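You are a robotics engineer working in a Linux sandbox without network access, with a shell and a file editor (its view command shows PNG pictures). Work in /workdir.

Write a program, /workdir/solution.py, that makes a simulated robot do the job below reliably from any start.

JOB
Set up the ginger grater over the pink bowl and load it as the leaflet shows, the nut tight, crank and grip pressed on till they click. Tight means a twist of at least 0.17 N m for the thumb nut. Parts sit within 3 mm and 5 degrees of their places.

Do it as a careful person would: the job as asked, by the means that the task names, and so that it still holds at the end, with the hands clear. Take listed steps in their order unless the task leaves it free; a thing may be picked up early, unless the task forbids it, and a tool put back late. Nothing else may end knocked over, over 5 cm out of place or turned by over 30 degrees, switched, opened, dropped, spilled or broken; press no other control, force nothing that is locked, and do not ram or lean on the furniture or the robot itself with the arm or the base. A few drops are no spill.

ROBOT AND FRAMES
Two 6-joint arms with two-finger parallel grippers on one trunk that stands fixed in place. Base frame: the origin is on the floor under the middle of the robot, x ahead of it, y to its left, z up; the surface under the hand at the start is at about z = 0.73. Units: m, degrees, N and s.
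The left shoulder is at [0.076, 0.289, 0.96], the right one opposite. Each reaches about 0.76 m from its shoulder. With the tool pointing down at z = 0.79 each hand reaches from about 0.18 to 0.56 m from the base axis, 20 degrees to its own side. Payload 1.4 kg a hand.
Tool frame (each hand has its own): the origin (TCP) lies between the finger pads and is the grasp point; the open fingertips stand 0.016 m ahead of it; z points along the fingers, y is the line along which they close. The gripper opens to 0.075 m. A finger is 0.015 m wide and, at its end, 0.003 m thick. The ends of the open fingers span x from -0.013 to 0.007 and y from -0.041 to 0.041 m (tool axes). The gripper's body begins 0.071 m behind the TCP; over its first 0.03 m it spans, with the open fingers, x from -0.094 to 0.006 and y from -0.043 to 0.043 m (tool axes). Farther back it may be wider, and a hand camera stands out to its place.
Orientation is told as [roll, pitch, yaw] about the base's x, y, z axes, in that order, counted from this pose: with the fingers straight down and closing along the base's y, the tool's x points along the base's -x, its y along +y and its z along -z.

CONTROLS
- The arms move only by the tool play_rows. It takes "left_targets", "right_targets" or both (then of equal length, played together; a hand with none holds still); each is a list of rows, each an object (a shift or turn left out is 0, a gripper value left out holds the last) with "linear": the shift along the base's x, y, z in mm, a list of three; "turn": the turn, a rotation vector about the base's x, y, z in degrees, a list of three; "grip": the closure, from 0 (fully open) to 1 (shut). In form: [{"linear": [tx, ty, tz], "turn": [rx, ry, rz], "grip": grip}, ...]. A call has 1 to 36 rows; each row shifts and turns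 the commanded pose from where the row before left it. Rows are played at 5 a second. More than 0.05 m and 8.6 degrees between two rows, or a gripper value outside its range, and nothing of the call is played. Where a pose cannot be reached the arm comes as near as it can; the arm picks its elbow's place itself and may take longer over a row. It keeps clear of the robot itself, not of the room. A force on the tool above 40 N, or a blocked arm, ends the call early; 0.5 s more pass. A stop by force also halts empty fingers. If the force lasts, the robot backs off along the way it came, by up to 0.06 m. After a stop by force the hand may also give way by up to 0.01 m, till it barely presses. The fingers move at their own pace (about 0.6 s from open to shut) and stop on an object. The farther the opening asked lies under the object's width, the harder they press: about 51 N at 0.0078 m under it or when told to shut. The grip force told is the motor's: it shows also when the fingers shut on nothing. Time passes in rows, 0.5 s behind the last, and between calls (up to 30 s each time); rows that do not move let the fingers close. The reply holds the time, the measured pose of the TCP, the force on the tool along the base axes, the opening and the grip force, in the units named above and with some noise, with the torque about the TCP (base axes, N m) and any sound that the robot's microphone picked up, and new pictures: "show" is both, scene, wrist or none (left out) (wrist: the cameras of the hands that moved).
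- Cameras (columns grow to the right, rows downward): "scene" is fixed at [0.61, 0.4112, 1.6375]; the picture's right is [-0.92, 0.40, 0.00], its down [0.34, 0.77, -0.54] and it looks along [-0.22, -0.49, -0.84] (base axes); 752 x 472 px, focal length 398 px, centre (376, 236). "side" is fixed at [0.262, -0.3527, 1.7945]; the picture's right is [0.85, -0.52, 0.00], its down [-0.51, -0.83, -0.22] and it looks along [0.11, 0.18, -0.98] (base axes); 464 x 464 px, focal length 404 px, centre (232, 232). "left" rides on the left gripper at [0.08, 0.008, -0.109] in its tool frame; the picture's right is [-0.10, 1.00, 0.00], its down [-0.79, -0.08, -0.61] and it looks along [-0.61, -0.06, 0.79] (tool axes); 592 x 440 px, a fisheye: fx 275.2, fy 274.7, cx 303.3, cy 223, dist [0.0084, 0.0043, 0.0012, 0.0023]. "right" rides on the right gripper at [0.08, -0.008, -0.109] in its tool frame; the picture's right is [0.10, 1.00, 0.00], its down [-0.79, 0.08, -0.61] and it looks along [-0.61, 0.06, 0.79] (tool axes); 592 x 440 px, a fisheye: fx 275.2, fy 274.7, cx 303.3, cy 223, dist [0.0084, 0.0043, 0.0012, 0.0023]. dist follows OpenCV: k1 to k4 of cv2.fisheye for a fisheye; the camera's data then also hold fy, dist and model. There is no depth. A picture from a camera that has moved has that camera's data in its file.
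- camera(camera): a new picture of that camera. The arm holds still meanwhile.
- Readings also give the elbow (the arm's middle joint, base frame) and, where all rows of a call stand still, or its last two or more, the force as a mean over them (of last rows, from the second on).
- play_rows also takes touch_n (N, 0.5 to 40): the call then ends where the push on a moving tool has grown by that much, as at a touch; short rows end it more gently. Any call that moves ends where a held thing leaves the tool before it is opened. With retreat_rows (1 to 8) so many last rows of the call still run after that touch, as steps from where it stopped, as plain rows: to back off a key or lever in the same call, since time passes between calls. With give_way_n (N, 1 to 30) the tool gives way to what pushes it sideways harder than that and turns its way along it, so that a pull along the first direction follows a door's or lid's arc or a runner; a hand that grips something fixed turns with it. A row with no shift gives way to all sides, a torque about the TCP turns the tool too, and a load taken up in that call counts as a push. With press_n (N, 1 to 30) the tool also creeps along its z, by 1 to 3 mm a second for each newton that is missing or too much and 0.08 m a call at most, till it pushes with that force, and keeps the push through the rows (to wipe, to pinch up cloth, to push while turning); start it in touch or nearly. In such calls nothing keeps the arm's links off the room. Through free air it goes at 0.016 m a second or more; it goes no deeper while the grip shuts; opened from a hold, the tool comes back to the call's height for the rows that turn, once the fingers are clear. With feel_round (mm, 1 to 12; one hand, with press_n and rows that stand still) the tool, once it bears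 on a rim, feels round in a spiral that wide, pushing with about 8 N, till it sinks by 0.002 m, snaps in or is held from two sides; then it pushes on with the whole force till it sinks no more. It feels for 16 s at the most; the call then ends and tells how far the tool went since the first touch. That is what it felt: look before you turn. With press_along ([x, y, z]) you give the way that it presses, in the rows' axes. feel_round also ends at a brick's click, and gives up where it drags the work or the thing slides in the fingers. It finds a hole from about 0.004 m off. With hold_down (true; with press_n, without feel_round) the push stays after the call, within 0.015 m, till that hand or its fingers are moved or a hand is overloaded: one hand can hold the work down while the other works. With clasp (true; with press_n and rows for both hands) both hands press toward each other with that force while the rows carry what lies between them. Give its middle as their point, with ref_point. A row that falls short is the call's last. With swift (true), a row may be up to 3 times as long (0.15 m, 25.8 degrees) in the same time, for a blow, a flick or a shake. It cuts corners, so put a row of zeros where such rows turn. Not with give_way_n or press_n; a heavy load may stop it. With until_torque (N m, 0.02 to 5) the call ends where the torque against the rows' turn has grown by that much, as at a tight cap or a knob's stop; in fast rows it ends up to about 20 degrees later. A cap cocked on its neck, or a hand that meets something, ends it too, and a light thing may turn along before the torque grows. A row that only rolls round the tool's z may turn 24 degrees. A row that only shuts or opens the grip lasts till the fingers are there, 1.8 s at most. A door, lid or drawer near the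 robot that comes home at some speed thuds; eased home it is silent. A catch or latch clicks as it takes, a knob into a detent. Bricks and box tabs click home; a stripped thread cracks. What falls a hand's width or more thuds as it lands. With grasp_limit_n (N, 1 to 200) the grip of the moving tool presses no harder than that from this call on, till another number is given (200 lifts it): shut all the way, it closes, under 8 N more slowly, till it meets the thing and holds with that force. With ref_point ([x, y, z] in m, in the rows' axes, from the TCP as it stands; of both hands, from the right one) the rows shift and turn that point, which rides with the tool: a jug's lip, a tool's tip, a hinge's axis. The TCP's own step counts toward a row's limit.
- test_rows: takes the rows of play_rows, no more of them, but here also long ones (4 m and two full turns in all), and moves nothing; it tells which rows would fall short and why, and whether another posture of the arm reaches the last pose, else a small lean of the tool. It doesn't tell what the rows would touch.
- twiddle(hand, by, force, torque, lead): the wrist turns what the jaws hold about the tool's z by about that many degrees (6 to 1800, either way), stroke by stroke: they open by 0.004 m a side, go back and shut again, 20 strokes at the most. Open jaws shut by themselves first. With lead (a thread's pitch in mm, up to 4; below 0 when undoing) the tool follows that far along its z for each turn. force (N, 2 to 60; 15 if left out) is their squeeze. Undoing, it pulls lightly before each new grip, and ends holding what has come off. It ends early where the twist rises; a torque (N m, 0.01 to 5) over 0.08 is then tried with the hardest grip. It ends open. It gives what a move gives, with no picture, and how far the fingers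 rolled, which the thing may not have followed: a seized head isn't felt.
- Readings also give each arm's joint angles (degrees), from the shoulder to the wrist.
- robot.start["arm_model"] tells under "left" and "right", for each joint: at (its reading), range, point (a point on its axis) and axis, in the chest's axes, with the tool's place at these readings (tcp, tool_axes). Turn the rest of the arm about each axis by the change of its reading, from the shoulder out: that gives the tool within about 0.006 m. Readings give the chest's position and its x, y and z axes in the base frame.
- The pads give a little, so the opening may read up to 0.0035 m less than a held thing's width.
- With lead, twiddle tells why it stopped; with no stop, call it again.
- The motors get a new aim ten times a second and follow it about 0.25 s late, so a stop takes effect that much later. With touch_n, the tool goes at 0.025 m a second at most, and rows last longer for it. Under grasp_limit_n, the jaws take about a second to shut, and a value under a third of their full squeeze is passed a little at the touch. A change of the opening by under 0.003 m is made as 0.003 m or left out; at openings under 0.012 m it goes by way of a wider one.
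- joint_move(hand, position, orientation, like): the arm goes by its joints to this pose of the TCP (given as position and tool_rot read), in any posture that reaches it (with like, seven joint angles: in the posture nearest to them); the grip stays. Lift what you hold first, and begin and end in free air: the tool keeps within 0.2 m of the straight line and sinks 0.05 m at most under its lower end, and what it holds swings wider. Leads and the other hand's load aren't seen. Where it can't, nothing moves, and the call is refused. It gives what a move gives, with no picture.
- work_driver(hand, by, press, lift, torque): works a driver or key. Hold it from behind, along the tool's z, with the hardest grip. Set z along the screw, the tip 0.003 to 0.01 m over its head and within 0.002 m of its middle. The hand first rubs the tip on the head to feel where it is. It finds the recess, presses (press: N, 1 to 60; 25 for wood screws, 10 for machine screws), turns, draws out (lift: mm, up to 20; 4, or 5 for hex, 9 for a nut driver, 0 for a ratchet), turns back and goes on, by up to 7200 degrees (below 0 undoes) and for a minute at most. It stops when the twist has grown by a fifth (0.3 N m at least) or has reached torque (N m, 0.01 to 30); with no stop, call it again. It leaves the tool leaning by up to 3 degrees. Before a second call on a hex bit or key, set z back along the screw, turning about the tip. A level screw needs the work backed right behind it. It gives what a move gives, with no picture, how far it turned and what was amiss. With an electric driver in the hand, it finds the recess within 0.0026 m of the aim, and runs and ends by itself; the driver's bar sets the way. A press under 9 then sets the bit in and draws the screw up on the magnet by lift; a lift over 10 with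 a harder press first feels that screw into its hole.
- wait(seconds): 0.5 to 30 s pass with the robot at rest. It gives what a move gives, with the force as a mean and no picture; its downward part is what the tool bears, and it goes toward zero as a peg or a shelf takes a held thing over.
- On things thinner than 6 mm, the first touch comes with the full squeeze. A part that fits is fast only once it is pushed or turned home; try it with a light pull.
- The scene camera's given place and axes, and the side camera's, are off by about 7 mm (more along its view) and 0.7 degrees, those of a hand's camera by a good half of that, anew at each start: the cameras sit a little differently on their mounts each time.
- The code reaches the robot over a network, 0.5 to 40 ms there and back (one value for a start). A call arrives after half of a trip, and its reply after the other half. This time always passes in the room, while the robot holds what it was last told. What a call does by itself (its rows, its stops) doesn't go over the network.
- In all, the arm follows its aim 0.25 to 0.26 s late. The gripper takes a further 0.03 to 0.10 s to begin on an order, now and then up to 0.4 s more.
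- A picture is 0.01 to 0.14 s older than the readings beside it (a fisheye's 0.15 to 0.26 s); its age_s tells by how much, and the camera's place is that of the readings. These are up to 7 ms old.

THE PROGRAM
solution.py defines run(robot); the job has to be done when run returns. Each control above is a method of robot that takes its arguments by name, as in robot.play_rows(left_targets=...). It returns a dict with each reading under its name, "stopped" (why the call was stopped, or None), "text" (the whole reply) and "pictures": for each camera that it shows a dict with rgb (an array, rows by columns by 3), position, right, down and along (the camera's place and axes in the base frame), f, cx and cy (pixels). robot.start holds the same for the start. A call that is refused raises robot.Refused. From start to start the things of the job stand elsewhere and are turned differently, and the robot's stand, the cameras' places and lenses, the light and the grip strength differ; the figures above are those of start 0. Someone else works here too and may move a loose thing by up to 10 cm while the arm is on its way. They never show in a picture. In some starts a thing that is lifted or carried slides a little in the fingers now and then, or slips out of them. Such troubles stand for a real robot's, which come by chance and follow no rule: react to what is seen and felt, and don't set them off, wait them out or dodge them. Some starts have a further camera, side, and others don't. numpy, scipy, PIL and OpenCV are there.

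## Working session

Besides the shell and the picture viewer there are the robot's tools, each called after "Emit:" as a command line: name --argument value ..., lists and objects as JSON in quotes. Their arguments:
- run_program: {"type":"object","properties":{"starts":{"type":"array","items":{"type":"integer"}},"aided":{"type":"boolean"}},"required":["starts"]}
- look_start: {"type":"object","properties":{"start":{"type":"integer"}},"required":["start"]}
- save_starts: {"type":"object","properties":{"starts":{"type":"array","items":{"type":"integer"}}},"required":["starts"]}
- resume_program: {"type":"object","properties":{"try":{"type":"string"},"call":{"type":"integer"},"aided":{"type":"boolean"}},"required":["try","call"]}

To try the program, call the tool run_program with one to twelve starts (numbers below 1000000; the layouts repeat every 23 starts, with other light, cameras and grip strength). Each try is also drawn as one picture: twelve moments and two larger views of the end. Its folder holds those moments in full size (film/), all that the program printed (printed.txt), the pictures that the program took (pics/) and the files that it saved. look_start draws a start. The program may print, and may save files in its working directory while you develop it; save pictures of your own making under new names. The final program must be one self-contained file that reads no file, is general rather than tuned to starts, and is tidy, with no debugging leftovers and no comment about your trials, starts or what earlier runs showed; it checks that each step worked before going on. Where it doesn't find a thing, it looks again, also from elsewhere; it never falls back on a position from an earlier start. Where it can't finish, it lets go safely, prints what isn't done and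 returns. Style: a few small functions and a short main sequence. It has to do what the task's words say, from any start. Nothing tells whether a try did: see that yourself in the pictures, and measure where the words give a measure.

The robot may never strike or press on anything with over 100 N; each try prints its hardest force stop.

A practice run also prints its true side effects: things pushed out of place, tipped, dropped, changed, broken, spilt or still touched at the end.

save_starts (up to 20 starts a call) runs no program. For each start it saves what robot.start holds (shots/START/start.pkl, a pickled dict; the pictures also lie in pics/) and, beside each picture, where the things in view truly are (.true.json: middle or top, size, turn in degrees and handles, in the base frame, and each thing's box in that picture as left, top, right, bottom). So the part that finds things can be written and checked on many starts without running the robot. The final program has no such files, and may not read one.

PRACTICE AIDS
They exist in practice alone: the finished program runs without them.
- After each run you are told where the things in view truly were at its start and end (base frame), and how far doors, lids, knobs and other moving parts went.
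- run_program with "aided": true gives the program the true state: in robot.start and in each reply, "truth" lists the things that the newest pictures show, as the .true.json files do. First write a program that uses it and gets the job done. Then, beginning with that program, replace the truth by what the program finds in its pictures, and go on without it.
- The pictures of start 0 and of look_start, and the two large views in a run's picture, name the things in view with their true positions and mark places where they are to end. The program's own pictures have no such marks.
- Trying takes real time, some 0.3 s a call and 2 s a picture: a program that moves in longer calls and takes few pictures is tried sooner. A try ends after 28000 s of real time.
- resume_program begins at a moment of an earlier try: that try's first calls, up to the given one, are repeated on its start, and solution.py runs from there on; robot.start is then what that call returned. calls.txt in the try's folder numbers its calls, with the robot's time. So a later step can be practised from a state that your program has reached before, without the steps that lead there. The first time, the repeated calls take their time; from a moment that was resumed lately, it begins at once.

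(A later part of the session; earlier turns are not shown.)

View /workdir/shots/15/pics/000_scene.png

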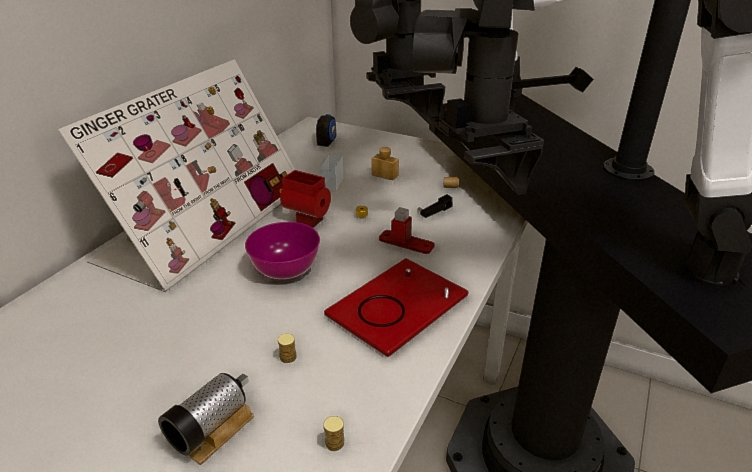

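```bash
cd /workdir/dev; python3 - <<'E'
from sub import *
sub('30','[(25, pinch((0, 0, 13), bite=7))], ROUND, [shift','[(25, pinch((0, 0, 13), bite=7, tilts=range(-180, 180, 5)))], ROUND, [shift')
sub('76','def plan_drags(world):\n    """Few and short drags, each a post and a path, that bring the base on site; and the things that are in the way just now."""',
 'def plan_drags(world, barred):\n    """Few and short drags, each a post and a path, that bring the base on site; and the things that are in the way just now.\n    No post is to be held at the barred spots."""')
sub('76','''                 + np.maximum(np.hypot(posts.real - 60, abs(posts.imag) - 300) - 580, 0) / 10 + np.maximum(270 - posts.real, 0) / 10)''',
'''                 + np.maximum(np.hypot(posts.real - 60, abs(posts.imag) - 300) - 580, 0) ** 2 / 100
                 + np.maximum(270 - posts.real, 0) / 10 + 50 * (abs(posts[..., None] - barred) < 25).sum(-1))''')
sub('76','def drag(world, post, spots, headings):\n','def drag(world, post, spots, headings):\n    """Drags the base by a post, or else tells the spots at which no hand can hold that post."""\n')
sub('76','''    costs = {arm: grasp_costs(arm, base, [base.pose, shift(*moves[-1]) @ base.pose], (0, 0, 0), 24, 20 * way, kind).max(0)[0]
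             - 6 * abs((base.pose @ kind.grasps)[:, :3, 1] @ way) for arm in world.arms}
    arm = min(costs, key=lambda arm: costs[arm].min())
    if np.isinf(costs[arm].min()):
        raise Setback("no grasp suits the base")
    rest(arm.other)
    take_hold(arm, base, shift(z=-2.5) @ kind.grasps[costs[arm].argmin()], kind.widths[0])
''','''    ends = np.array([base.pose, shift(*moves[-1]) @ base.pose])
    costs = np.array([grasp_costs(arm, base, ends, (0, 0, 0), 24, 20 * way, kind)[:, 0] for arm in world.arms])
    totals = costs.max(1) - 6 * abs((base.pose @ kind.grasps)[:, :3, 1] @ way)
    if np.isinf(totals.min()):
        return [flat(at(ends[costs.min((0, 2)).argmax()], POSTS[post]))]
    arm = world.arms[totals.min(1).argmin()]
    rest(arm.other)
    take_hold(arm, base, shift(z=-2.5) @ kind.grasps[totals.min(0).argmin()], kind.widths[0])
''')
sub('76','''    finally:
        let_go(arm)
''','''    finally:
        let_go(arm)
    return []
''')
sub('76','''def site_base(world):
    for _ in range(20):
        locate(world.base)
        drags, in_the_way = plan_drags(world)''','''def site_base(world):
    barred = []
    for _ in range(20):
        locate(world.base)
        drags, in_the_way = plan_drags(world, barred)''')
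sub('76','            drag(world, *drags[0])','            barred += drag(world, *drags[0])')
sub('m.py','def plan_drags(w):\n    r=_pd(w)','def plan_drags(w,b):\n    r=_pd(w,b)')
E
./F 8 15; cd ..; ./L 046_start15 0 60 | grep -i "drum\|scan\|inspect" | head -30; cat dev/raw.py
```

```text
15 calls 542 drags 1 downs 6 lim 0 site [425.  12.] -113.0 38s []
8 calls 579 drags 6 downs 4 lim 0 site [ 452. -152.] -111.0 40s []
 4 > find base bowl drum housing column pusher crank ginger second_ginger nut grip hopper
 6 > scan _
 8 > scan _
 10 > scan _
 12 > scan _
 15 > scan _
 17 > scan _
 19 > scan _
 21 > scan _
 24 > scan _
 26 > scan _
 28 > scan _
 28 see l drum 0.84 41 d [0.1 -0.3 0. -0.1 -0.2 -0.] sd 30.21 err [-616.2 6.1 -0.]
 28 > inspect drum
 30 > scan _
 30 see l drum 0.64 68 d [0.4 1. -15.4 3.1 -0.2 0.] sd 2.38 err [-628.9 11.4 0.]
 32 > scan _
 35 > scan _
 37 > scan _
 39 > scan _
 39 see r drum 0.52 36 d [-0.4 -0.5 -0.6 1.3 0.1 -0.] sd 30.65 err [-346.5 -863. 0.]
 39 > inspect drum
 41 > scan _
 41 see r drum 0.29 27 d [-0.3 2.2 -8.3 9.9 -0. -0.] sd 30.58 err [-346.5 -863. 0.]
 43 > scan _
 46 > scan _
 48 > scan _
 50 > scan _
 52 > scan _
 55 > scan _
"""raw.py run k k k : pictures by index (negative from the end)"""
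from load import *
d=glob.glob('/workdir/runs/'+sys.argv[1]+'*')[0]; N=int(os.environ.get('N',440))
fs=sorted((f for f in glob.glob(d+'/pics/*.png') if '/000_' not in f),key=lambda f:int(f.split('/')[-1].split('_')[0]))
sheet([cv2.resize(cv2.imread(fs[int(k)])[::-1,::-1],(N,N*440//592),interpolation=cv2.INTER_AREA) for k in sys.argv[2:]],min(len(sys.argv)-2,1330//N))
```

```bash
cd /workdir/dev; N=592 python3 raw.py 046_start15 2 3
```

```text
(no output)
```

View /workdir/v/a.png

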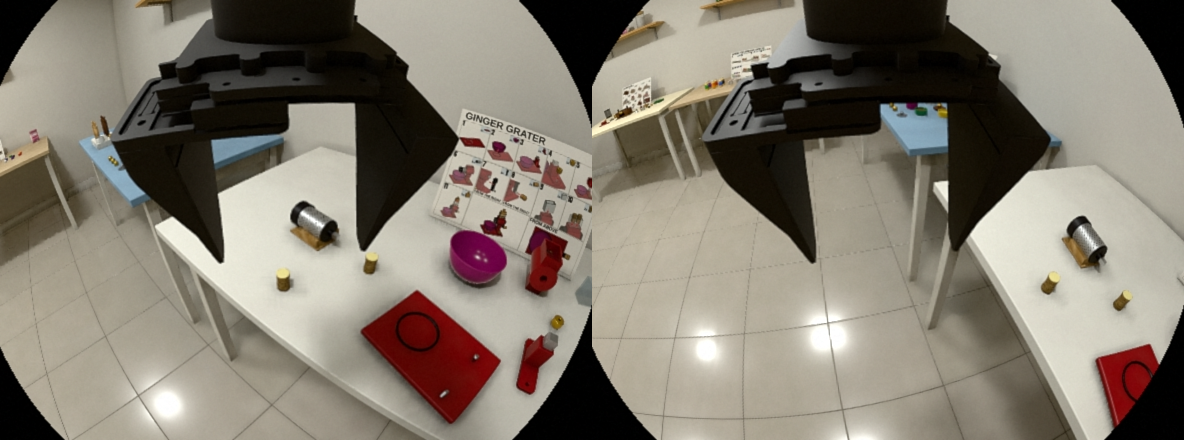

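```bash
cd /workdir/dev; cat load.py | head -30; cat > t_15.py <<'E'
exec(open("t_plan.py").read().split("if __name__")[0])
import layouts
s=15
P=[p for p in pics(f'046_start{s}') if p['cam'] in('left','right')]
print(len(P))
r=R(); r.start=pickle.load(open(f'../shots/{s}/start.pkl','rb')); r.start['truth']=layouts.truth(s); _D.truth={}; w=World(_Spy(r))
G=true_pose(w.drum,_D.truth['grating drum'][0]); ims=[]
for p in P[:24]:
    a=getattr(w,p['cam']); w.reply=p['read']; [b.follow() for b in w.arms]; v=View(p,a.camera); eye=a.camera.pose
    c=v.project(at(inv(eye),G[:3,3]))
    if not v.shows(c,20) or p['cam']=='right': continue
    print('pic',c.round(),unit(G[:3,3]-eye[:3,3])[2].round(2)); im=cv2.resize(v.rgb[:,:,::-1],None,fx=3,fy=3)
    for tint,o in patches(v):
        if tint==DARK and norm(centre_of(o)-c)<45:
            cv2.polylines(im,[(o*3+1).astype(np.int32)],True,(0,255,0))
            print('  ',cv2.contourArea(o),[[round(float(x[0]),2) for x in sightings(v,o,w.drum,pt)][:3] for pt in DRUM.shape.patches])
    ims.append(cv2.getRectSubPix(im,(300,300),tuple((c*3).tolist()))[::-1,::-1])
sheet(ims[:4],4)
E
python3 t_15.py 2>&1 | head -40
```

```text
import glob,pickle,sys,time,os,json
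os.system('rm -f /workdir/v/a.png')
_src=''.join(open(f).read() for f in sorted(glob.glob('/workdir/src/[0-8]*.py')))
open('/tmp/_lib.py','w').write(_src)
exec(compile(_src,'/tmp/_lib.py','exec'))
np.set_printoptions(precision=2,suppress=True,linewidth=170)
def sheet(ims,w,f='/workdir/v/a.png'):
    ims=list(ims)
    while len(ims)%w: ims.append(np.zeros_like(ims[0]))
    cv2.imwrite(f,np.vstack([np.hstack(ims[i:i+w]) for i in range(0,len(ims),w)]))
def overlay(view,items,n=500,pad=8,gamma=.7,roi=None,blockers=(),text=''):
    px=[visible_lines(view,g,p,blockers)[1] for g,p in items]
    a=np.vstack(px) if roi is None else roi
    if len(a)==0: a=np.array([[0,0],[591,439.]])
    c=(a.min(0)+a.max(0))/2; s=(a.max(0)-a.min(0)).max()+2*pad; k=n/s
    M=np.array([[-k,0,n/2+k*c[0]],[0,-k,n/2+k*c[1]]])
    im=cv2.warpAffine(view.rgb,M,(n,n),flags=cv2.INTER_CUBIC).astype(np.float32)
    im=np.ascontiguousarray((np.clip(im/max(np.percentile(im,99.5),1),0,1)**gamma*255).astype(np.uint8)[...,::-1])
    for q,col in zip(px,[(0,255,0),(255,255,0),(255,0,0),(0,255,255)]*5):
        for u in q@M[:,:2].T+M[:,2]: cv2.circle(im,(int(u[0]*16),int(u[1]*16)),14,col,-1,cv2.LINE_AA,4)
    cv2.putText(im,text,(3,14),0,.45,(255,60,0),1,cv2.LINE_AA)
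    return im
def pics(run): return pickle.load(open(glob.glob(f'/workdir/runs/{run}/pics.pkl')[0],'rb'))
def tru(p,name):
    t=[t for t in p['truth'] if name in t['name']]
    return t[-1] if t else None
Traceback (most recent call last):
  File "/workdir/dev/t_15.py", line 4, in <module>
    P=[p for p in pics(f'046_start{s}') if p['cam'] in('left','right')]
                  ~~~~^^^^^^^^^^^^^^^^^
  File "<string>", line 23, in pics
IndexError: list index out of range
```

View /workdir/v/a.png

```text
The path /workdir/v/a.png does not exist. Please provide a valid path.
```

```bash
cd /workdir/dev; grep -c barred ../src/76_base.py; sed -i "s/046_start/010_start/" t_15.py; python3 t_15.py 2>&1 | head -30; ls ../runs/046_start15/pics | head -12 | tr '\n' ' '; cat ../runs/046_start15/pics/003_left.json 2>/dev/null | tr -d ' \n' | cut -c1-500
```

```text
6
10
pic [362. 316.] -0.52
pic [343. 308.] -0.56
   63809.0 [[], []]
   83.0 [[], []]
pic [524. 157.] -0.54
   298.5 [[], []]
   177.0 [[], []]
   122.5 [[], []]
   81.0 [[], []]
pic [280. 215.] -0.58
   172.0 [[], []]
pic [103. 212.] -0.53
   180.0 [[], []]
   164.0 [[], []]
   125.0 [[], []]
   41.0 [[], []]
000_left.json 000_left.png 000_right.json 000_right.png 000_scene.json 000_scene.png 000_side.json 000_side.png 002_left.json 002_left.png 005_right.json 005_right.png 
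```

View /workdir/v/a.png

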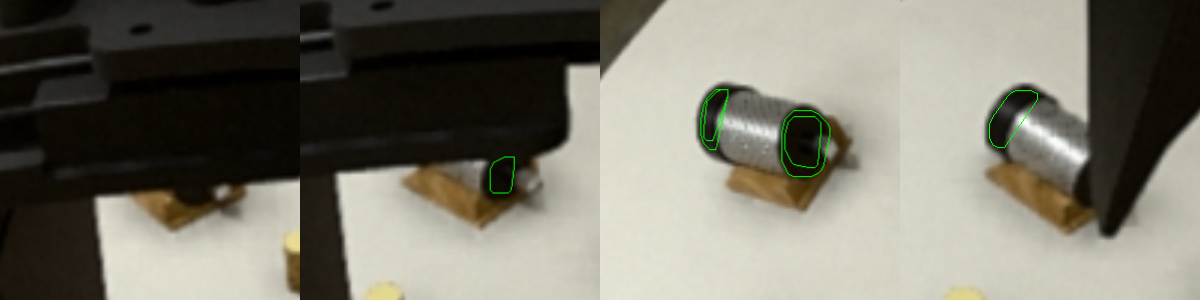

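```bash
cd /workdir/dev; python3 - <<'E'
from sub import *
sub('30','CRANK = Kind(Shape([box(*square(12','DRUM.shape.patches.append(circle(shift(z=-33), 25.3, 24))\nCRANK = Kind(Shape([box(*square(12')
sub('70','if spot[0] < 100 or','if spot[0] < 135 or')
E
python3 t_15.py 2>&1 | head -30; python3 build.py m
```

```text
10
pic [362. 316.] -0.52
pic [343. 308.] -0.56
   63809.0 [[], [], []]
   83.0 [[], [], []]
pic [524. 157.] -0.54
   298.5 [[], [], [0.7, 0.69, 0.36]]
   177.0 [[], [], [0.55]]
   122.5 [[], [], []]
   81.0 [[], [], []]
pic [280. 215.] -0.58
   172.0 [[], [], []]
pic [103. 212.] -0.53
   180.0 [[], [], []]
   164.0 [[], [], [0.61, 0.62, 0.6]]
   125.0 [[], [], [0.55, 0.54]]
   41.0 [[], [], []]
```

Emit:
run_program --starts '[0,6,9,15]' --aided true

```text
start 0: the program ran to its end; ended at 666 s after 367 calls; force stops 0; side effects: none; picture: runs/047_start0/film.png
truly, at the start (base frame, m): grater base middle [0.462, -0.01, 0.745], turned 8.0 degrees; catch bowl middle [0.605, 0.185, 0.76], turned 108.0 degrees; grater column middle [0.667, -0.059, 0.765], turned -173.0 degrees; drum housing middle [0.602, -0.198, 0.778], turned -95.0 degrees; grating drum middle [0.365, 0.166, 0.764], turned 98.0 degrees; feed hopper middle [0.52, -0.355, 0.758], turned 180.0 degrees; ginger chunk middle [0.449, 0.218, 0.748], turned 70.0 degrees; ginger chunk middle [0.487, 0.151, 0.748], turned -65.0 degrees; pusher middle [0.552, -0.424, 0.764], turned 57.0 degrees; thumb nut middle [0.477, -0.558, 0.739], turned -2.0 degrees; grater crank middle [0.435, -0.243, 0.74], turned 63.0 degrees; crank grip middle [0.386, -0.411, 0.742], turned 21.0 degrees; drum cradle middle [0.363, 0.175, 0.742], turned -82.0 degrees
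truly, at the end (base frame, m): grater base middle [0.417, -0.038, 0.745], turned -107.0 degrees; catch bowl middle [0.429, -0.001, 0.775], turned 91.0 degrees; grater column middle [0.39, -0.092, 0.779], turned -107.0 degrees; drum housing middle [0.571, -0.279, 0.778], turned -124.0 degrees; grating drum middle [0.365, 0.166, 0.764], turned 98.0 degrees; feed hopper middle [0.52, -0.355, 0.758], turned 180.0 degrees; ginger chunk middle [0.449, 0.218, 0.748], turned 70.0 degrees; ginger chunk middle [0.487, 0.151, 0.748], turned -65.0 degrees; pusher middle [0.552, -0.424, 0.764], turned 57.0 degrees; thumb nut middle [0.53, -0.078, 0.739], turned 10.0 degrees; grater crank middle [0.414, -0.269, 0.74], turned -17.0 degrees; crank grip middle [0.386, -0.411, 0.742], turned 21.0 degrees; drum cradle middle [0.363, 0.175, 0.742], turned -82.0 degrees
thumb nut: the nut is not where it was
thumb nut: the nut is not where it was
thumb nut: the nut is not where it was
thumb nut: the nut is not where it was
thumb nut: the nut is not where it was
thumb nut: the nut is not where it was
thumb nut: the nut is not where it was
thumb nut: the nut is not where it was
Not done: thumb nut, housing, drum, crank, grip, letting the crank hang, hopper, first ginger, second ginger, pusher

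start 6: the program ran to its end; ended at 1453 s after 980 calls; force stops 0; side effects: none; picture: runs/047_start6/film.png
truly, at the start (base frame, m): grater base middle [0.476, 0.113, 0.745], turned -11.0 degrees; catch bowl middle [0.338, 0.487, 0.76], turned -154.0 degrees; grater column middle [0.385, -0.218, 0.765], turned 4.0 degrees; drum housing middle [0.374, -0.34, 0.778], turned 30.0 degrees; grating drum middle [0.304, 0.282, 0.764], turned 76.0 degrees; feed hopper middle [0.512, -0.069, 0.758], turned 171.0 degrees; ginger chunk middle [0.486, 0.411, 0.748], turned -59.0 degrees; ginger chunk middle [0.47, 0.503, 0.748], turned 117.0 degrees; pusher middle [0.598, -0.305, 0.764], turned -84.0 degrees; thumb nut middle [0.504, -0.327, 0.739], turned -168.0 degrees; grater crank middle [0.3, -0.219, 0.74], turned 91.0 degrees; crank grip middle [0.486, -0.259, 0.742], turned 105.0 degrees; drum cradle middle [0.306, 0.291, 0.742], turned -104.0 degrees
truly, at the end (base frame, m): grater base middle [0.388, 0.05, 0.745], turned -112.0 degrees; catch bowl middle [0.403, 0.085, 0.774], turned 137.0 degrees; grater column middle [0.355, -0.002, 0.779], turned -111.0 degrees; drum housing middle [0.368, -0.001, 0.844], turned -110.0 degrees; grating drum middle [0.369, 0.002, 0.847], turned 160.0 degrees; feed hopper middle [0.368, 0.001, 0.907], turned 70.0 degrees; ginger chunk middle [0.295, 0.118, 0.748], turned -104.0 degrees; ginger chunk middle [0.47, 0.503, 0.748], turned 117.0 degrees; pusher middle [0.598, -0.305, 0.764], turned -84.0 degrees; thumb nut middle [0.318, 0.014, 0.76], turned -103.0 degrees; grater crank middle [0.349, -0.054, 0.821], turned -36.0 degrees; crank grip middle [0.344, -0.069, 0.792], turned -20.0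 degrees; drum cradle middle [0.306, 0.291, 0.742], turned -104.0 degrees
setting the base in reach: the base is not where it was
setting the base in reach: the base lies the other way round
first ginger: the ginger sticks
first ginger: the robot was in its own way
first ginger: the robot was in its own way
first ginger: the robot was in its own way
first ginger: the robot was in its own way
first ginger: the robot was in its own way
first ginger: the robot was in its own way
first ginger: the robot was in its own way
Not done: first ginger, second ginger, pusher

start 9: the program ran to its end; ended at 1950 s after 1453 calls; force stops 0; side effects: none; picture: runs/047_start9/film.png
truly, at the start (base frame, m): grater base middle [0.479, 0.054, 0.745], turned 15.0 degrees; catch bowl middle [0.552, 0.291, 0.76], turned 167.0 degrees; grater column middle [0.687, 0.073, 0.765], turned 140.0 degrees; drum housing middle [0.507, -0.124, 0.778], turned 38.0 degrees; grating drum middle [0.422, 0.237, 0.764], turned 95.0 degrees; feed hopper middle [0.644, -0.088, 0.758], turned 83.0 degrees; ginger chunk middle [0.665, 0.273, 0.748], turned 76.0 degrees; ginger chunk middle [0.672, 0.339, 0.748], turned -54.0 degrees; pusher middle [0.399, -0.319, 0.764], turned 121.0 degrees; thumb nut middle [0.468, -0.216, 0.739], turned -148.0 degrees; grater crank middle [0.774, -0.304, 0.74], turned 92.0 degrees; crank grip middle [0.555, -0.297, 0.742], turned -34.0 degrees; drum cradle middle [0.421, 0.247, 0.742], turned -85.0 degrees
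truly, at the end (base frame, m): grater base middle [0.442, 0.007, 0.745], turned -100.0 degrees; catch bowl middle [0.448, 0.046, 0.774], turned 140.0 degrees; grater column middle [0.42, -0.05, 0.779], turned -100.0 degrees; drum housing middle [0.432, -0.047, 0.844], turned -99.0 degrees; grating drum middle [0.432, -0.043, 0.847], turned 171.0 degrees; feed hopper middle [0.432, -0.045, 0.907], turned 81.0 degrees; ginger chunk middle [0.431, -0.037, 0.89], turned 67.0 degrees; ginger chunk middle [0.428, -0.061, 0.89], turned -131.0 degrees; pusher middle [0.431, -0.045, 0.943], turned 81.0 degrees; thumb nut middle [0.381, -0.043, 0.76], turned -84.0 degrees; grater crank middle [0.421, -0.102, 0.821], turned 174.0 degrees; crank grip middle [0.417, -0.117, 0.792], turned -9.0 degrees; drum cradle middle [0.421, 0.246, 0.742], turned -85.0 degrees
setting the base in reach: the base is not where it was
setting the base in reach: a move was stopped: stopped in row 4 (right hand): the held thing left the tool; the commanded pose is now the measured one
setting the base in reach: the left camera finds no place to look from
first ginger: the ginger sticks
The grater is set up and loaded.

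start 15: the program ran to its end; ended at 336 s after 146 calls; force stops 7, the hardest at 48 N; side effects: rotary column is still touched; picture: runs/047_start15/film.png
truly, at the start (base frame, m): grater base middle [0.438, 0.086, 0.745], turned -152.0 degrees; catch bowl middle [0.591, -0.075, 0.76], turned -80.0 degrees; grater column middle [0.358, -0.083, 0.765], turned -136.0 degrees; drum housing middle [0.517, -0.224, 0.778], turned 133.0 degrees; grating drum middle [0.74, 0.228, 0.764], turned 36.0 degrees; feed hopper middle [0.428, -0.364, 0.758], turned 60.0 degrees; ginger chunk middle [0.629, 0.142, 0.748], turned -41.0 degrees; ginger chunk middle [0.603, 0.307, 0.748], turned -175.0 degrees; pusher middle [0.304, -0.36, 0.764], turned 130.0 degrees; thumb nut middle [0.408, -0.204, 0.739], turned 86.0 degrees; grater crank middle [0.26, -0.179, 0.74], turned 17.0 degrees; crank grip middle [0.183, -0.261, 0.742], turned -23.0 degrees
truly, at the end (base frame, m): grater base middle [0.422, 0.013, 0.745], turned -110.0 degrees; catch bowl middle [0.591, -0.075, 0.76], turned -80.0 degrees; grater column middle [0.335, -0.256, 0.765], turned -64.0 degrees; drum housing middle [0.517, -0.224, 0.778], turned 133.0 degrees; grating drum middle [0.74, 0.228, 0.764], turned 36.0 degrees; feed hopper middle [0.428, -0.364, 0.758], turned 60.0 degrees; ginger chunk middle [0.629, 0.142, 0.748], turned -41.0 degrees; ginger chunk middle [0.603, 0.307, 0.748], turned -175.0 degrees; pusher middle [0.304, -0.36, 0.764], turned 130.0 degrees; thumb nut middle [0.424, -0.251, 0.739], turned -161.0 degrees; grater crank middle [0.26, -0.179, 0.74], turned 17.0 degrees; crank grip middle [0.183, -0.261, 0.742], turned -23.0 degrees; tape measure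 middle [0.382, -0.594, 0.763], turned -123.0 degrees; leaflet middle [0.71, -0.288, 0.863], turned -136.0 degrees
setting the base in reach: a move was stopped: stopped in row 2 (right hand): the force on the tool passed its limit at 46 N (the readings are from after the stop); the commanded pose is now the measured one
setting the base in reach: no grasp suits the pusher
setting the base in reach: no grasp suits the pusher
setting the base in reach: no grasp suits the pusher
setting the base in reach: no grasp suits the pusher
setting the base in reach: no grasp suits the pusher
setting the base in reach: no grasp suits the pusher
setting the base in reach: no grasp suits the pusher
Not done: setting the base in reach, bowl, column, thumb nut, housing, drum, crank, grip, letting the crank hang, hopper, first ginger, second ginger, pusher
```

```bash
cd /workdir; ./S 047_start15 40 125 | cut -c1-170 | tail -45
```

```text
 96 > fetch pusher _
 96 > inspect pusher
 97 !! play_rows None stops so far: 3, the hardest at 48 N
 98 !! play_rows None stops so far: 3, the hardest at 48 N
 99 !! play_rows None stops so far: 3, the hardest at 48 N
 100 SETBACK no grasp suits the pusher
 100 > put_aside right ..
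 100 > set_down right [340.9 -261.4 730. 0. 0. -137.8]
 101 !! play_rows None stops so far: 3, the hardest at 48 N
 102 !! play_rows None stops so far: 3, the hardest at 48 N
 104 !! play_rows None stops so far: 3, the hardest at 48 N
 105 !! play_rows None stops so far: 3, the hardest at 48 N
 106 !! play_rows None stops so far: 3, the hardest at 48 N
 107 !! play_rows stopped in row 2 (right hand): the force on the tool passed its limit at 46 N (the readings are from after the stop); the commanded 
 107 SETBACK a move was stopped: stopped in row 2 (right hand): the force on the tool passed its limit at 46 N (the readings are from after the stop);
 107 > inspect base
 108 !! play_rows None stops so far: 4, the hardest at 48 N
 109 !! play_rows None stops so far: 4, the hardest at 48 N
 110 plan [420.1 13.] -110.40 ()
 110 > clear_away pusher
 110 > fetch pusher _
 110 > inspect pusher
 110 SETBACK the left arm has no free way
 111 !! play_rows None stops so far: 4, the hardest at 48 N
 112 !! play_rows None stops so far: 4, the hardest at 48 N
 113 SETBACK no grasp suits the pusher
 113 > put_aside right ..
 113 > set_down right [325.1 -258.9 730. 0. 0. -142.2]
 114 !! play_rows None stops so far: 4, the hardest at 48 N
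 116 !! play_rows None stops so far: 4, the hardest at 48 N
 117 !! play_rows None stops so far: 4, the hardest at 48 N
 118 !! play_rows None stops so far: 4, the hardest at 48 N
 119 !! play_rows stopped in row 2 (right hand): the force on the tool passed its limit at 45 N (the readings are from after the stop); the commanded 
 119 SETBACK a move was stopped: stopped in row 2 (right hand): the force on the tool passed its limit at 45 N (the readings are from after the stop);
 119 > inspect base
 120 !! play_rows None stops so far: 5, the hardest at 48 N
 121 plan [419.9 13.3] -110.50 ()
 121 > clear_away pusher
 121 > fetch pusher _
 121 > inspect pusher
 122 !! play_rows None stops so far: 5, the hardest at 48 N
 123 SETBACK no grasp suits the pusher
 123 > put_aside right ..
 123 > set_down right [346.1 -265.8 730. 0. 0. -128.6]
 124 !! play_rows None stops so far: 5, the hardest at 48 N
```

```bash
cd /workdir; ./L 047_start0 | grep -n "nut" | grep -v "> find" | sed -n '8,40p' | cut -c1-140; ls runs/047_start15/film
```

```text
315: 252 > fetch nut _
316: 252 > inspect nut
318: 257 see r nut 0.83 50 d [3.5 2.6 2.3 0.1 -0.6 0.2] sd 5.52 err [19.9 3.4 0.5]
320: 257 > pick right nut [-2.2 2.2 21.5 61.7 148.9 -10.9] 24.20
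321: 260 see r nut 0.83 41 d [-2.1 0.4 -0.5 0.1 0.4 -0.1] sd 3.37 err [19.9 3.3 0.5]
322: 262 see r nut 0.89 49 d [-1.1 -0. -0.4 0.2 0.2 0.] sd 1.27 err [19.8 3.3 0.5]
323: 264 see r nut 0.86 60 d [-0.4 0.8 0. 0.1 0.2 -0.] sd 1.05 err [19.9 3.4 0.5]
324: 270 see r nut 0.83 47 d [0.4 0.1 0.2 0.2 0.5 -0.] sd 1.75 err [20.7 3.8 0.4]
326: 273 see r nut 0.85 49 d [-0. 0.1 0. 0.2 -0. -0.] sd 0.70 err [13.2 10.4 0.2]
329: 284 > inspect nut
331: 286 see r nut 0.90 49 d [-1.4 4. 1.7 0.4 -0.1 -0.1] sd 10.48 err [15.6 10.1 0.5]
334: 287 > pick left nut [-0. -4.5 20.8 -110.4 110.4 29.6] 24.20
335: 291 see l nut 0.00 0 d [-0. -0. -0. 0. 0. 0.] sd 6.91 err [12.5 7.1 0.5]
336: 291 SETBACK the nut is not where it was
337: 291 > fetch nut _
338: 291 > inspect nut
341: 295 see r nut 0.94 58 d [1.7 -2.6 -0.4 -0.2 -0.4 0.2] sd 3.08 err [10.9 6.5 0.5]
343: 295 > inspect nut
345: 297 see r nut 0.86 46 d [-0.3 0. -0.2 -0.2 -0.1 0.1] sd 1.76 err [11. 6.6 0.5]
346: 298 > pick left nut [-1.2 -4.3 20.8 -93.9 122.4 25.2] 24.20
347: 301 see l nut 0.00 0 d [-0. 0. -0. 0. 0. 0.] sd 8.60 err [11. 6.6 0.5]
348: 301 SETBACK the nut is not where it was
349: 301 > fetch nut _
350: 301 > inspect nut
352: 304 see r nut 0.80 46 d [-2.2 -0.9 0.9 -0.3 0.5 0.1] sd 5.85 err [11. 6.6 0.5]
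354: 304 > inspect nut
357: 306 see r nut 0.88 38 d [1.3 3.4 -0.7 0.3 -0.3 -0.7] sd 2.50 err [10.5 6.5 0.5]
358: 307 > pick left nut [-0. -4.5 20.8 -110.4 110.4 29.6] 24.20
359: 311 see l nut 0.00 0 d [-0. 0. -0. 0. 0. 0.] sd 10.34 err [10.5 6.5 0.5]
360: 311 SETBACK the nut is not where it was
361: 311 > fetch nut _
362: 311 > inspect nut
364: 314 see r nut 0.93 57 d [0.1 -1.4 -0.1 -0.2 0.2 0.] sd 5.71 err [10.4 6.5 0.5]
00_0s.png
01_21s.png
02_53s.png
03_81s.png
04_102s.png
05_126s.png
06_145s.png
07_171s.png
08_209s.png
09_245s.png
10_290s.png
11_336s.png
```

```bash
cd /workdir; Y='None stops so' ./S 047_start15 40 96 | cut -c1-130 | tail -32; ./L 047_start15 70 84 | grep "see\|slid" | cut -c1-130
```

```text
 50 > set_down right [332.8 -280.2 730. 0. 0. -79.5]
 56 !! play_rows stopped in row 2 (right hand): the force on the tool passed its limit at 47 N (the readings are from after the st
 56 SETBACK a move was stopped: stopped in row 2 (right hand): the force on the tool passed its limit at 47 N (the readings are fr
 56 > inspect base
 58 plan [435.6 85.4] -152.32 (1 423 12 -113) ()
 58 > drag _ 1 .. ..
 73 hauled [-8.5 -133.3 0.8] of [-7. -127.2 0.] align 0.99 w 5.40 F [6.8 -17.7 -0.3]
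 73 > let_go left
 76 > inspect base
 78 plan [420.4 11.3] -110.43 ()
 78 > clear_away pusher
 78 > fetch pusher _
 78 > inspect pusher
 80 SETBACK no grasp suits the pusher
 80 > put_aside right ..
 80 > set_down right [326.7 -250.6 730. 0. 0. -57.5]
 81 SETBACK the robot was in its own way
 81 > inspect base
 84 plan [421.8 14.2] -110.10 ()
 84 > clear_away pusher
 84 > fetch pusher _
 84 > inspect pusher
 87 SETBACK no grasp suits the pusher
 87 > put_aside right ..
 87 > set_down right [335.3 -258.5 730. 0. 0. -40.8]
 93 !! play_rows stopped in row 2 (right hand): the force on the tool passed its limit at 48 N (the readings are from after the st
 93 SETBACK a move was stopped: stopped in row 2 (right hand): the force on the tool passed its limit at 48 N (the readings are fr
 93 > inspect base
 96 plan [420.4 13.5] -110.39 ()
 96 > clear_away pusher
 96 > fetch pusher _
 96 > inspect pusher
 78 see l base 0.98 404 d [0. -3.9 1.2 -0.1 0.2 2.4] sd 16.15 err [-2.5 -0.3 2.5]
 78 see l bowl 0.82 70 d [2.2 -1.6 -1.3 0.7 0.6 0.] sd 3.70 err [0.1 -3.7 -0.1]
 78 see l ginger 0.91 22 d [0.8 -0.2 1.1 0. -0.2 -0.1] sd 3.45 err [0.8 0.1 0.1]
 78 see l ginger 0.91 22 d [-0.3 -0.3 0.4 -0.1 -0.1 0.] sd 1.06 err [0.8 0.1 0.1]
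 80 see l housing 0.83 116 d [-0.9 3.1 3.1 0.3 0.4 -0.2] sd 4.32 err [-3. -0.9 0.6]
 80 see l pusher 0.96 170 d [-0.7 -0.2 0.4 0.4 0.2 0.2] sd 1.91 err [-4.6 -0.1 0.4]
 80 see l grip 0.77 31 d [-0.2 0.6 0. -0.2 -0.1 -0.] sd 1.02 err [-3.5 1. 0.3]
 80 see l grip 0.77 31 d [-0. 0.2 0. -0.1 -0.1 -0.] sd 0.85 err [-3.5 1. 0.3]
 84 see l base 0.88 327 d [-4. 0. 0.6 -0.1 0.1 0.3] sd 4.20 err [-0.2 1.2 2.6]
 84 see l base 0.88 327 d [-0. 0. 0.1 -0. -0. 0.] sd 0.66 err [-0.2 1.2 2.6]
```

View /workdir/runs/047_start15/film/11_336s.png

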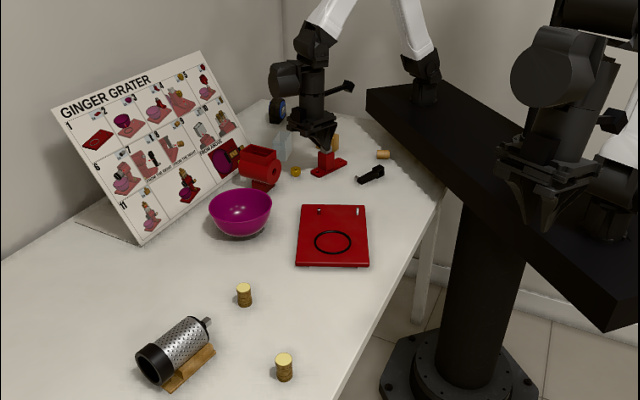

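```bash
cd /workdir; sed -n '54,58p' runs/047_start15/calls.txt | cut -c1-260; ./L 047_start15 44 57 | cut -c1-130 | tail -14; cd dev; python3 - <<'E'
from load import *
R=pickle.load(open('../runs/047_start15/rec.pkl','rb'))
for m in R[2]:
    if 48<m[0]<58 or 86<m[0]<94:
        print(m[0],m[1],'read',m[5].round(1),'aim-read',(m[4]-m[5]).round(2),'z',links(m[1],m[5])[-1][2,3].round(1),links(m[1],m[4])[-1][2,3].round(1))
E
```

```text
54 139.1 s play_rows
55 140.2 s play_rows
56 141.1 s play_rows
57 145.2 s play_rows
58 145.3 s camera
 46 see r column 0.44 105 d [-1.5 -1.8 -1.6 2.9 -0. -1.] sd 2.46 err [-2. -2.9 33.6]
 50 !! play_rows stopped in row 2 (right hand): the force on the tool passed its limit at 46 N (the readings are from after the st
 50 SETBACK a move was stopped: stopped in row 2 (right hand): the force on the tool passed its limit at 46 N (the readings are fr
 50 > put_aside right ..
 50 > set_down right [332.8 -280.2 730. 0. 0. -79.5]
 51 !! play_rows None stops so far: 1, the hardest at 46 N
 52 see r column 0.53 116 d [-2.1 -3.9 -0.6 0.9 0.5 -1.1] sd 2.46 err [-0.1 -2.1 31.5]
 53 !! play_rows None stops so far: 1, the hardest at 46 N
 54 !! play_rows None stops so far: 1, the hardest at 46 N
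 55 !! play_rows None stops so far: 1, the hardest at 46 N
 56 !! play_rows stopped in row 2 (right hand): the force on the tool passed its limit at 47 N (the readings are from after the st
 56 SETBACK a move was stopped: stopped in row 2 (right hand): the force on the tool passed its limit at 47 N (the readings are fr
 56 > inspect base
 57 !! play_rows None stops so far: 2, the hardest at 47 N
49 right read [  1.8  21.9 122.3  36.4  -1.2  49.9] aim-read [  0.95   6.64   3.48 -11.13  -1.7    1.33] z 800.9 755.3
51 right read [  5.7  24.8 115.7  40.1  -0.5  -7. ] aim-read [ 1.05 -0.62  0.01 -0.28 -1.7   0.  ] z 809.1 812.0
53 right read [  6.1  25.  115.8  39.8  -0.9  -6.8] aim-read [ 0.8   2.08  1.61 -4.28 -1.44 -0.14] z 807.8 790.7
54 right read [  6.4  25.2 115.8  39.6  -1.4  -6.6] aim-read [ 1.09  3.76  2.91 -7.96 -1.98 -0.42] z 806.7 775.9
55 right read [  6.7  25.8 116.3  39.3  -1.7  -6.5] aim-read [  1.07   5.39   3.87 -12.03  -2.33  -0.83] z 802.4 759.2
57 left read [-28.7  31.   84.9  45.5  -6.7 -48.3] aim-read [ 0.16  0.06  0.15 -0.18 -0.32  0.04] z 900.8 900.0
88 right read [ 16.1  23.9 116.8  38.9  -1.1 -35.9] aim-read [ 0.4  -0.77  0.34  0.56 -0.87 -0.07] z 809.9 813.3
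90 right read [ 16.3  24.1 116.9  38.6  -1.6 -35.8] aim-read [ 0.38  1.98  1.94 -3.51 -0.6  -0.2 ] z 808.7 792.1
91 right read [ 16.7  24.3 117.   38.3  -1.9 -35.6] aim-read [ 0.17  3.63  3.36 -6.52 -0.6  -0.49] z 807.5 777.6
92 right read [ 16.6  24.7 117.7  37.8  -2.1 -35.4] aim-read [ 0.17  5.37  4.3  -9.76 -0.48 -0.92] z 803.3 761.3
```

```bash
cd /workdir; ./L 047_start0 284 298 | cut -c1-120 | grep -v "> scan\|> find"; n=$(grep -m1 "STEP first ginger" runs/047_start6/log.txt | awk '{print $1}'); ./L 047_start6 $n | grep -v "> scan\|> find" | awk '/> enter/{f=1} f' | head -50 | cut -c1-170; cd dev; python3 show.py '047_start0' 291 301
```

```text
 0 STEP finding the parts
 284 > inspect nut
 286 see r nut 0.90 49 d [-1.4 4. 1.7 0.4 -0.1 -0.1] sd 10.48 err [15.6 10.1 0.5]
 286 see r crank 0.83 67 d [2. -4.7 -2.8 1.1 -0.6 0.2] sd 9.87 err [15.9 2.5 0.6]
 287 > pick left nut [-0. -4.5 20.8 -110.4 110.4 29.6] 24.20
 291 see l nut 0.00 0 d [-0. -0. -0. 0. 0. 0.] sd 6.91 err [12.5 7.1 0.5]
 291 SETBACK the nut is not where it was
 291 > fetch nut _
 291 > inspect nut
 295 see r housing 0.77 127 d [-0.7 -1.2 0.9 0.5 -0.5 -0.2] sd 7.30 err [14.9 7.9 0.6]
 295 see r nut 0.94 58 d [1.7 -2.6 -0.4 -0.2 -0.4 0.2] sd 3.08 err [10.9 6.5 0.5]
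 295 > inspect nut
 297 see r nut 0.86 46 d [-0.3 0. -0.2 -0.2 -0.1 0.1] sd 1.76 err [11. 6.6 0.5]
 298 > pick left nut [-1.2 -4.3 20.8 -93.9 122.4 25.2] 24.20
 873 > enter left _ 56
 874 grp l hopper 0.67 293 d [-0.8 3.9 -2.9 -0.3 -0.7 0.2] sd 4.48 err [8.2 -2.8 0.6]
 874 see l hopper 0.80 111 d [-0.9 -0.5 0.6 -0.3 0.3 0.] sd 2.15 err [8.2 -2.8 0.7]
 874 see l ginger 0.73 34 d [-0.1 -0. 0.8 0.2 0.4 -0.] sd 1.29 err [8.7 -3.3 2.8]
 874 > frame_mouth left _
 876 grp r hopper 0.76 343 d [-0.3 -0.4 -0.3 -0.2 -0.6 -0.] sd 5.06 err [8.3 -2.8 0.7]
 876 see r hopper 0.83 132 d [0.3 -0.3 0.1 -0.3 -0.5 0.] sd 1.59 err [8.4 -2.8 0.8]
 876 see r ginger 0.74 33 d [0.1 -0.2 -2.3 0.2 0.1 -0.] sd 1.55 err [8.4 -2.1 1.3]
 877 grp r hopper 0.79 351 d [-0.7 0.5 0.4 0.2 -0.2 0.1] sd 0.67 err [8.3 -2.7 0.9]
 877 see r hopper 0.89 139 d [0.1 0.2 0.5 -0. -0.3 -0.] sd 0.62 err [8.3 -2.7 1.]
 880 grp l hopper 0.60 268 d [-0.5 1.7 -0.6 0.3 -0.6 0.4] sd 0.97 err [8.3 -2.7 1.]
 880 see l hopper 0.74 98 d [-1. 1.6 0.8 0.3 0.1 0.3] sd 0.93 err [8.4 -2.7 1.]
 880 see l ginger 0.70 33 d [0.1 -0.1 0.5 0.2 0.2 -0.] sd 0.75 err [9.4 -1.2 -0.3]
 881 grp r hopper 0.75 329 d [-0.6 0.5 -0. 0.3 -0.2 0.1] sd 0.49 err [8.4 -2.7 1.]
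 881 see r hopper 0.83 120 d [0.2 0.2 0.2 -0. -0.3 -0.] sd 0.47 err [8.4 -2.7 1.]
 881 see r ginger 0.68 30 d [-0.1 0.1 0.2 0. -0. 0.] sd 0.68 err [9.5 -1.2 -0.2]
 884 grp l hopper 0.61 275 d [1.2 -0.1 -1. 0.1 -0.6 0.3] sd 0.83 err [8.4 -2.7 1.]
 884 see l hopper 0.77 107 d [0.5 0.1 0. 0.2 0.2 0.1] sd 0.80 err [8.3 -2.7 1.]
 884 see l ginger 0.59 28 d [0.1 -0. 0.3 0.1 0.2 -0.] sd 0.62 err [7.4 -2.1 0.9]
 885 grp r hopper 0.77 330 d [-0.6 0.4 -0. 0.3 -0.2 0.1] sd 0.41 err [8.3 -2.7 1.]
 885 see r hopper 0.82 116 d [0.2 0.1 0.2 -0. -0.2 -0.1] sd 0.40 err [8.3 -2.7 1.]
 885 see r ginger 0.60 26 d [0.3 0.3 0. -0. 0.1 0.] sd 0.59 err [7.5 -2.1 0.9]
 887 miss [-1.6 1. 64.3 -0.1 0.1 0.2]
 892 slid 12.72 of 8.26 F 0.36
 892 miss [-2.1 -1.9 51.5 -0.6 0.4 0.2]
 893 miss [-1.3 -1.4 50.6 -0.5 0.1 0.2]
 895 slid 3.47 of 11.60 F 1.11
 895 miss [-0.5 -1.3 47.1 -0.4 -0.1 0.2]
 905 slid 37.16 of 35.87 F 1.68
 905 SETBACK the ginger sticks
 905 > put_aside left ..
 905 > set_down left [302.4 117.1 730. 0. 0. -29.7]
 909 see l ginger 0.67 32 d [-0. -0. 0. 0.1 -0.1 0.] sd 0.59 err [8.2 -0. 0.2]
 917 slid 6.09 of 16 F 5.45
 917 > let_go left _
 920 > fetch ginger _
 920 > inspect ginger
 924 see l ginger 0.83 51 d [1.4 -3.2 0.7 -1.3 0.7 0.1] sd 11.50 err [9.7 -0.5 -0.]
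 924 see l ginger 0.83 51 d [-0. -0.1 -0. -0.5 0.2 0.] sd 1.09 err [10.6 -0.1 -0.]
 925 > pick right ginger [-3.4 0. 40.4 177.3 -0. 31.3] 22.80
 928 !! play_rows None right : row 15 (row 15: the arm would meet the robot's body; short by 0.009 m and 2.0 degrees)
 928 SETBACK the robot was in its own way
 928 > fetch ginger _
 928 > inspect ginger
 933 see l ginger 0.72 42 d [1. -0.8 0.8 -0.2 -0.1 0.] sd 7.75 err [10.4 -0.1 -0.]
 933 see l ginger 0.74 43 d [0. 0.1 0.2 -0. 0.1 0.] sd 1.23 err [10.5 -0.1 -0.]
 935 > pick right ginger [-3.4 0. 40.4 177.3 -0. 31.3] 22.80
 938 SETBACK the robot was in its own way
 938 > fetch ginger _
 938 > inspect ginger
```

View /workdir/v/a.png

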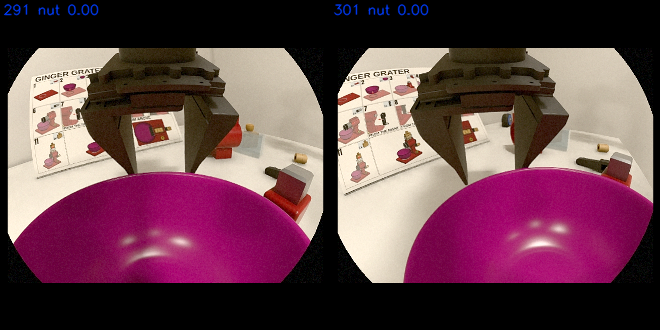

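```bash
cd /workdir; grep -h "would meet" runs/04*/log.txt | cut -c1-200 | sed 's/  */ /g' | sort -k3 | uniq -f2 | head -12; grep -A3 " 925 .*> pick" runs/047_start6/log.txt | cut -c1-120;  grep "^ 92[5-8].*travel" runs/047_start6/log.txt; cd dev; python3 - <<'E'
exec(open('t_dbg.py').read())
w,R=state('047_start6','x')
for m in R[2]:
    if 924<m[0]<930: print(m[0],m[1],m[3].round(),m[5].round())
a=w.right; tool=w.ginger.pose@from_step([-3.4,0,40.4,177.3,0,31.3])@shift(z=-50)
why(a,w.ginger,tool,47); print(tool[:3].round(2), at(tool,(84,0,-113)))
print(links('left',w.left.read)[-1][:3,3],w.left.read)
E
```

```text
 928 !! play_rows None right : row 15 (row 15: the arm would meet the robot's body; short by 0.009 m and 2.0 degrees)
 978 !! play_rows None right : row 17 (row 17: the arm would meet the robot's body; short by 0.017 m and 3.0 degrees)
 946 !! play_rows None right : row 8 (row 8: the arm would meet the robot's body; short by 0.013 m and 4.0 degrees)
 962 !! play_rows None right : row 9 (row 9: the arm would meet the robot's body; short by 0.014 m and 4.0 degrees)
 925  > pick right ginger [ -3.4 0. 40.4 177.3 -0. 31.3] 22.80
 925   > take_hold right ginger [ -3.4 0. 40.4 177.3 -0. 31.3] 22.80
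 925    > set_jaws right 46.80
 926    > travel right [ 75.7 63.1 49. 71.4 -21.3 -75.9]
 926    > travel right [ 75.7 63.1 49. 71.4 -21.3 -75.9]
 928   > travel right [-20. -10. 110. 65. 0. 0.]
925 left [-11.  25. 121.  34. -63.  97.] [ 20. -10. 110.  65.  -0.  -0.]
927 right [-20. -10. 110.  65.   0.   0.] [ 43.  18.  58.  59. -18. -39.]
929 right [ 75.  62.  49.  72. -21. -75.] [ 61.  37.  55.  66.  -3. -50.]
[ 76.  63.  50.  71. -21. -76.] slack 15.0 [] fence 332.0
[[  0.8  -0.5   0.3 286.7]
 [ -0.5  -0.9  -0.2 128.2]
 [  0.3   0.   -0.9 817.4]] [322.3 108.6 952.2]
[290.4 384.2 991. ] [ 19.9  -9.7 110.2  64.9   0.3  -0.3]
```

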